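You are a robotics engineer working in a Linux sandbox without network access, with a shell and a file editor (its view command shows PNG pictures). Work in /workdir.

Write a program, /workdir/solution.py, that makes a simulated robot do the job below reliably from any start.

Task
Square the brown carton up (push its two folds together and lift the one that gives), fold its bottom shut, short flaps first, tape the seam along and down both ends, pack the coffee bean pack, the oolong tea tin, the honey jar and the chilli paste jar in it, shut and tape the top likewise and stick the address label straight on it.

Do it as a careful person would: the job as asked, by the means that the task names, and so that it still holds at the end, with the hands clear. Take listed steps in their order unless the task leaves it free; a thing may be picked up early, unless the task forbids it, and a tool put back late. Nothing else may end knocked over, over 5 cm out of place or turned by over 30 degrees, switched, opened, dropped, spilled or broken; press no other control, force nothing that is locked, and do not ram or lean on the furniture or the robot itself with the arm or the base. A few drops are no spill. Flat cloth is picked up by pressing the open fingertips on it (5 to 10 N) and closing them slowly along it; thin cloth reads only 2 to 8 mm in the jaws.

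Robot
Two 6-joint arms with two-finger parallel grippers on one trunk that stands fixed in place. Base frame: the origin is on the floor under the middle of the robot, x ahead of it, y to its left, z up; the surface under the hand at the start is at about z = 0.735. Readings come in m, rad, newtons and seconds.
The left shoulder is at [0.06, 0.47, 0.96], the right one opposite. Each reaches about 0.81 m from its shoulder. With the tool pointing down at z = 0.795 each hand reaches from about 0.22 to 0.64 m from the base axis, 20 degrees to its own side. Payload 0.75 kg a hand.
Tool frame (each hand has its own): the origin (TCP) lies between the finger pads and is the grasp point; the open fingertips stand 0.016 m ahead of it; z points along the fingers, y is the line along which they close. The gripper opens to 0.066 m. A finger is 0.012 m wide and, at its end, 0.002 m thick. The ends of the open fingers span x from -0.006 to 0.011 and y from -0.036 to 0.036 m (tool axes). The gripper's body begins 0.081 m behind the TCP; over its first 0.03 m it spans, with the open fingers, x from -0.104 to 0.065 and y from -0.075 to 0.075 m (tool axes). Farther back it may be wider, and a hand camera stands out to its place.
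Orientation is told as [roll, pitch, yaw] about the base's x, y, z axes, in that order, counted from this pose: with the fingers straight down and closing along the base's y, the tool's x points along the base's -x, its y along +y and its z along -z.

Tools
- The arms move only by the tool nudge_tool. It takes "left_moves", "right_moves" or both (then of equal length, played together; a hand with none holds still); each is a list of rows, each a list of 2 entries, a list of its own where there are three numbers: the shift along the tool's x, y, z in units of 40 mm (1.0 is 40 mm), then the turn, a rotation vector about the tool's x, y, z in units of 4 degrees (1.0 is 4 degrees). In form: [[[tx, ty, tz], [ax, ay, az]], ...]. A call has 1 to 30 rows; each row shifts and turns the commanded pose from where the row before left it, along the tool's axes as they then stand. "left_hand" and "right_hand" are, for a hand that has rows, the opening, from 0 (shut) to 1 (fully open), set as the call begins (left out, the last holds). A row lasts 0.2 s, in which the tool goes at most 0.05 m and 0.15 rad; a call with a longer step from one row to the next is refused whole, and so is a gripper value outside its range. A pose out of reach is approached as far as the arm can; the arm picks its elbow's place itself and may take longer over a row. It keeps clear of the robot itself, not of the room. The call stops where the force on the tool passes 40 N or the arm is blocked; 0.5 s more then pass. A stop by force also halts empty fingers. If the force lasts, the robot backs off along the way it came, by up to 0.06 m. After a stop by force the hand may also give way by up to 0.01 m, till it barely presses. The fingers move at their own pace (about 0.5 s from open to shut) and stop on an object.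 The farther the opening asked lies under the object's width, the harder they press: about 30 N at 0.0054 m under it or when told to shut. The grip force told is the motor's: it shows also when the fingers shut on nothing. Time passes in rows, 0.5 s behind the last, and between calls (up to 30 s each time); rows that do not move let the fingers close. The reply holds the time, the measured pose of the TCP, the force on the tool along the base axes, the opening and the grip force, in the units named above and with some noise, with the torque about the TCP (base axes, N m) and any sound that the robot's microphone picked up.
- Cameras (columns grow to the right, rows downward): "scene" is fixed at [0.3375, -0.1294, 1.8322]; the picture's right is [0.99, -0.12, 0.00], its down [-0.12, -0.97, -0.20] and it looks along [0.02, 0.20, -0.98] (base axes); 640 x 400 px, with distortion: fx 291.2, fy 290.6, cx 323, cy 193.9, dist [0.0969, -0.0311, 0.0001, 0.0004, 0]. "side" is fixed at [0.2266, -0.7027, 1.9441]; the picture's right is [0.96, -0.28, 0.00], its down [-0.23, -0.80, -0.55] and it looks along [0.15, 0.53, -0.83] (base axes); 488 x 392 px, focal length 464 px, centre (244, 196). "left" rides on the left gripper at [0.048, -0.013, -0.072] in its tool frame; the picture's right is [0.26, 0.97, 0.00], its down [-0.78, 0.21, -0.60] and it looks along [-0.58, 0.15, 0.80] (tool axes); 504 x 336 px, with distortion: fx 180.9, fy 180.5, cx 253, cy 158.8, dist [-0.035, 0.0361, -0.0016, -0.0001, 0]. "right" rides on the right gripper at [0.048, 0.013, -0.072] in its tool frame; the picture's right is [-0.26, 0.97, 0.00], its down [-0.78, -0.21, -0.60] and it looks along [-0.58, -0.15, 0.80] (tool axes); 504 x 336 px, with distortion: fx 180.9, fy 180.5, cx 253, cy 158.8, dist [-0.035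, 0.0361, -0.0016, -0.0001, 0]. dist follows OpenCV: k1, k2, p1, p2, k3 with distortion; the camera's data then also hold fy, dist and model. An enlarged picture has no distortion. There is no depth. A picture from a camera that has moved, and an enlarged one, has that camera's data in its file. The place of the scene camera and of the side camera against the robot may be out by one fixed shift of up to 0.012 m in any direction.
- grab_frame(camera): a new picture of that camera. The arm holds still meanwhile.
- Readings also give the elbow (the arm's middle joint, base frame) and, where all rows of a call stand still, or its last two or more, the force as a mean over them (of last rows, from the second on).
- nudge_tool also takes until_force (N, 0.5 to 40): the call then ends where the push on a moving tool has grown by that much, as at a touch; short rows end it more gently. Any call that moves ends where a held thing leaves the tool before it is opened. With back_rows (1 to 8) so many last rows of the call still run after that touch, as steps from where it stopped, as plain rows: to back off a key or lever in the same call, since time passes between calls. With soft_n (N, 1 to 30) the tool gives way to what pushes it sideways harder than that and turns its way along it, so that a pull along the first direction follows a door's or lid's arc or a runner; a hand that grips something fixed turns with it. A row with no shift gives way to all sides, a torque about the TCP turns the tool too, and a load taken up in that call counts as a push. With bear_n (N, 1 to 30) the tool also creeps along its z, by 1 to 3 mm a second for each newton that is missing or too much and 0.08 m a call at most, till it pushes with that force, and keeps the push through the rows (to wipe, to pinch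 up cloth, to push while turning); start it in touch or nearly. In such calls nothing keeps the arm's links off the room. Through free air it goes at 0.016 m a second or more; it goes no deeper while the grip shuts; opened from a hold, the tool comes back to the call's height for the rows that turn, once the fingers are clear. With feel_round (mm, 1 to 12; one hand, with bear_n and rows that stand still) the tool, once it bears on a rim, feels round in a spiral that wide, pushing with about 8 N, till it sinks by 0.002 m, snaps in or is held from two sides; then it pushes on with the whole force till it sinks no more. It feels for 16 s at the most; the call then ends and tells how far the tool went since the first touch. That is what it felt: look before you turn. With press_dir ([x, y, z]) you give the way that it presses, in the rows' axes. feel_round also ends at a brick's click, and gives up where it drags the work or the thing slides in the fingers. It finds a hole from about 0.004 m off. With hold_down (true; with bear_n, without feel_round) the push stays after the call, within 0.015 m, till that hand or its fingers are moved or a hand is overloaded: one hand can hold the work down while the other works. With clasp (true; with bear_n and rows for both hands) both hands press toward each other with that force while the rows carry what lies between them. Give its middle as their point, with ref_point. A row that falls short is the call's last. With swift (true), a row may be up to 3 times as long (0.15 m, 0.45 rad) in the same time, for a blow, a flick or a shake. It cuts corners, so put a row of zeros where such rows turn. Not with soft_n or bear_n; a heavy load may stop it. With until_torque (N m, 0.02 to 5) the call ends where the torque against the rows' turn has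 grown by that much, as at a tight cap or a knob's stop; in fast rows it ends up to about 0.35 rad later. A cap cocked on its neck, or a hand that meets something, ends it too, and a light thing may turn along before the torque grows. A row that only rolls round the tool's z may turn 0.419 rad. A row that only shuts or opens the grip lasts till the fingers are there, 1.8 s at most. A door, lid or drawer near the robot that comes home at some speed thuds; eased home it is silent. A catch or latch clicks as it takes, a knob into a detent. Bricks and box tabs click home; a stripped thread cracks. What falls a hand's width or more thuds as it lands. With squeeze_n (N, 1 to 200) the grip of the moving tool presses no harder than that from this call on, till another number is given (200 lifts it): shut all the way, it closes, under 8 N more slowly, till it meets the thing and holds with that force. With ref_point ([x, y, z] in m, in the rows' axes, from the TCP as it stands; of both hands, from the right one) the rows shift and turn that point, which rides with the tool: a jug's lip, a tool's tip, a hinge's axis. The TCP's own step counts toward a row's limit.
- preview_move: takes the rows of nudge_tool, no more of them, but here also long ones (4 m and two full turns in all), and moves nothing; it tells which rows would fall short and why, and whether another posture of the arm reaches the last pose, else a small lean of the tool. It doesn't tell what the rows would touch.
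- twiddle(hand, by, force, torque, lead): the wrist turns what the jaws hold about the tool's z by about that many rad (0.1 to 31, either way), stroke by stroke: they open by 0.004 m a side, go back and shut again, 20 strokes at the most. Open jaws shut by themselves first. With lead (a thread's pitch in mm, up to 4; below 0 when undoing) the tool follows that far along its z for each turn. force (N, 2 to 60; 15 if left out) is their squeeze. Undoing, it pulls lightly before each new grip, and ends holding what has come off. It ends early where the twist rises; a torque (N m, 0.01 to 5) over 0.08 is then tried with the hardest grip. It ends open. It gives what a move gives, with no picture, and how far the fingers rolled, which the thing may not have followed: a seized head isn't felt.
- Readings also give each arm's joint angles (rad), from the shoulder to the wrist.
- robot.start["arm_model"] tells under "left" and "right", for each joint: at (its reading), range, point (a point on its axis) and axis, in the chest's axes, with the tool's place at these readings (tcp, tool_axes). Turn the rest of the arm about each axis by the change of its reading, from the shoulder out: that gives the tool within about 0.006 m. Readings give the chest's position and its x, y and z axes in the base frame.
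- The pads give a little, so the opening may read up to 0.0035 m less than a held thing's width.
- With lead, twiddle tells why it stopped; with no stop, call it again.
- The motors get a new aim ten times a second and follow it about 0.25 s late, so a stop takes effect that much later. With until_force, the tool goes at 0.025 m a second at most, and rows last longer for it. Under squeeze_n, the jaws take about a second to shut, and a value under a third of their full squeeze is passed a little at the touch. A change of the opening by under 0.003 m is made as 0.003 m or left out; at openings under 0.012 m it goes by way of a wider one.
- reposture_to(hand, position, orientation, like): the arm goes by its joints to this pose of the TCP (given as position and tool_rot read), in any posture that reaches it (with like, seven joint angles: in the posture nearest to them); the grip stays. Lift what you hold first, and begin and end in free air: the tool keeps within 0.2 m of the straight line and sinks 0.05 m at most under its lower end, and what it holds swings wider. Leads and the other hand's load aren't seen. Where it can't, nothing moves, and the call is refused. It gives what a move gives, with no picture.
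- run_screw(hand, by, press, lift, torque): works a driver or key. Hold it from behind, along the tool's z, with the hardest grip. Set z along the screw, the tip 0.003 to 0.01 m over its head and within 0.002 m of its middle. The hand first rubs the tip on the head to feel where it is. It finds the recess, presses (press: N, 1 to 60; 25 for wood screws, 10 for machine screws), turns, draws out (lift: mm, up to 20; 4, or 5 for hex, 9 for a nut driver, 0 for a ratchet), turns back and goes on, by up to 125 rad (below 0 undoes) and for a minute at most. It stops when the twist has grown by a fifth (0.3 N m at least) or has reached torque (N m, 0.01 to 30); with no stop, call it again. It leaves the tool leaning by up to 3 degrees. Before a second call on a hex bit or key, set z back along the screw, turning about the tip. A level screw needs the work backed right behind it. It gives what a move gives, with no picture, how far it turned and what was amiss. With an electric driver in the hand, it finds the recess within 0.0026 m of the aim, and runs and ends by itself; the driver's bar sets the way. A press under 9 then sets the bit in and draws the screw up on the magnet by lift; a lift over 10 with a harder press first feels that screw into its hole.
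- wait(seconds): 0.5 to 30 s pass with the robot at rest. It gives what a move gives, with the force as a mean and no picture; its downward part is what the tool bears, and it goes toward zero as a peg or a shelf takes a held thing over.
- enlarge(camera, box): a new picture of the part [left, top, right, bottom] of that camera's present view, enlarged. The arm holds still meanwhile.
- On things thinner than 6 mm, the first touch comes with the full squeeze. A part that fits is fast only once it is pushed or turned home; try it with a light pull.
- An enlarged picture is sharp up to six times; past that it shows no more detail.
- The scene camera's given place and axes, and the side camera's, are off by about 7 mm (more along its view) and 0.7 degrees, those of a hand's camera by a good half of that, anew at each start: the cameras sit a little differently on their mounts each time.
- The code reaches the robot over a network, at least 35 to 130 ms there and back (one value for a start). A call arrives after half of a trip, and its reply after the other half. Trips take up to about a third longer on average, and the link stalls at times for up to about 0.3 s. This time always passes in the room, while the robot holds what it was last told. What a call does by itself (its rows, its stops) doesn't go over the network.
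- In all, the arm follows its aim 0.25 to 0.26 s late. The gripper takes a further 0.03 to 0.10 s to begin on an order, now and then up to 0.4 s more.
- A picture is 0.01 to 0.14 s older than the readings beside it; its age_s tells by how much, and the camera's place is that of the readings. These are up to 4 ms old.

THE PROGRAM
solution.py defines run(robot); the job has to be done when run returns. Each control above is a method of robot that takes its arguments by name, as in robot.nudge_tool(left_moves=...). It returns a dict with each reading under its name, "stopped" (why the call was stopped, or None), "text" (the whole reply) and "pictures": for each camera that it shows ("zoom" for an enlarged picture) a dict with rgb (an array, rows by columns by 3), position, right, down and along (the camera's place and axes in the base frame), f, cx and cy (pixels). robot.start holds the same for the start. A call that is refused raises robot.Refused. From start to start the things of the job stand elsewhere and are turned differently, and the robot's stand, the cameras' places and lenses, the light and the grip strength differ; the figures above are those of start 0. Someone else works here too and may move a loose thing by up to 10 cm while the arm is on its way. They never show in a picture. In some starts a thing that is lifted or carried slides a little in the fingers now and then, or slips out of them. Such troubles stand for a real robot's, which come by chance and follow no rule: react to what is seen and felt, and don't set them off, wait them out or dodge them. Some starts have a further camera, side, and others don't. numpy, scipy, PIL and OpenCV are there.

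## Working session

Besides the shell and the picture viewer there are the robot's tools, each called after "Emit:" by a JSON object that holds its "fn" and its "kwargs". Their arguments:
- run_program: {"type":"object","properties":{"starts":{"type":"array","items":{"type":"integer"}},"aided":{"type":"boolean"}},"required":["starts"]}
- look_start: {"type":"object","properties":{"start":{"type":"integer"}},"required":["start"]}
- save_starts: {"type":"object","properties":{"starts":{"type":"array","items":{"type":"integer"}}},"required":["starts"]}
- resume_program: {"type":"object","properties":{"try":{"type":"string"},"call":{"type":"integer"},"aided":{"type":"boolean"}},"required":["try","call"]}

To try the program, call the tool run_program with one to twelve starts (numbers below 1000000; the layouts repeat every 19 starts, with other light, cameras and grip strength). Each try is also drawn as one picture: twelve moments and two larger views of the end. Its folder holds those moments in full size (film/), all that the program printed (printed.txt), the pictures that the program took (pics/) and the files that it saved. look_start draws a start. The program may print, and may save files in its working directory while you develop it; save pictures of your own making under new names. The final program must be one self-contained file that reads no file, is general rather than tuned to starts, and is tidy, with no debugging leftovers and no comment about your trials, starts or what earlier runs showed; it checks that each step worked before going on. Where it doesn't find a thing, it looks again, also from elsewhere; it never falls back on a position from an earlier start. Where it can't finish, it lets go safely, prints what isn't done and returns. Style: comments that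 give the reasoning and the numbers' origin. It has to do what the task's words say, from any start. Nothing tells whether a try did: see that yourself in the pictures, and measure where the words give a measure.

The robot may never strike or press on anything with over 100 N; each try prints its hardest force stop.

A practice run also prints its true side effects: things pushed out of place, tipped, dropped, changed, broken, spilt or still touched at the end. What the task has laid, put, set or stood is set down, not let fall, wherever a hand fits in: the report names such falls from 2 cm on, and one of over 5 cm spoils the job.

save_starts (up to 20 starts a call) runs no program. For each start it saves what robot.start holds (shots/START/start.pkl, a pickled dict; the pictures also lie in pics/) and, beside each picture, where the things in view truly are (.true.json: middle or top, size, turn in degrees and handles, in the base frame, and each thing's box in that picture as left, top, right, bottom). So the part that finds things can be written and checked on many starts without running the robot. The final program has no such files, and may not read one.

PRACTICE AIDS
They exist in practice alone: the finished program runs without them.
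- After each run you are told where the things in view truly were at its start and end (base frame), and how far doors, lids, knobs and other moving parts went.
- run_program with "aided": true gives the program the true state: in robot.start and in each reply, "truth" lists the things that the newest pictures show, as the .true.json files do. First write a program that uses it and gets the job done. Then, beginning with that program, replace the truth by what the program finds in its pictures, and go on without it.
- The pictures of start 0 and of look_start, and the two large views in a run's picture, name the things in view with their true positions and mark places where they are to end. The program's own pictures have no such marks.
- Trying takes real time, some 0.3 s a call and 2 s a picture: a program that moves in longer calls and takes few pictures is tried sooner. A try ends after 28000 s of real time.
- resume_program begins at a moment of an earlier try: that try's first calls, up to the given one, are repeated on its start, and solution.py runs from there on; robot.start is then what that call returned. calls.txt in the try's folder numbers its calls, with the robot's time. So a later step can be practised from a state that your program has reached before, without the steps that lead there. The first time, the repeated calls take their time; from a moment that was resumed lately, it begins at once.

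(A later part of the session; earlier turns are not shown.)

```bash
cd /workdir && ls && wc -l src/*.py x/devtools.py
```

```text
L
S
build.py
dry
e1.py
e2.py
mont.py
pics
runs
shots
solution.py
src
start0
v
x
   190 src/a_math.py
   393 src/b_rig.py
   143 src/c1_view.py
   131 src/c2_cameras.py
   134 src/c3_eyes.py
    59 src/c4_carton.py
    73 src/c5_eyes.py
   707 src/d_steps.py
   248 x/devtools.py
  2078 total
```

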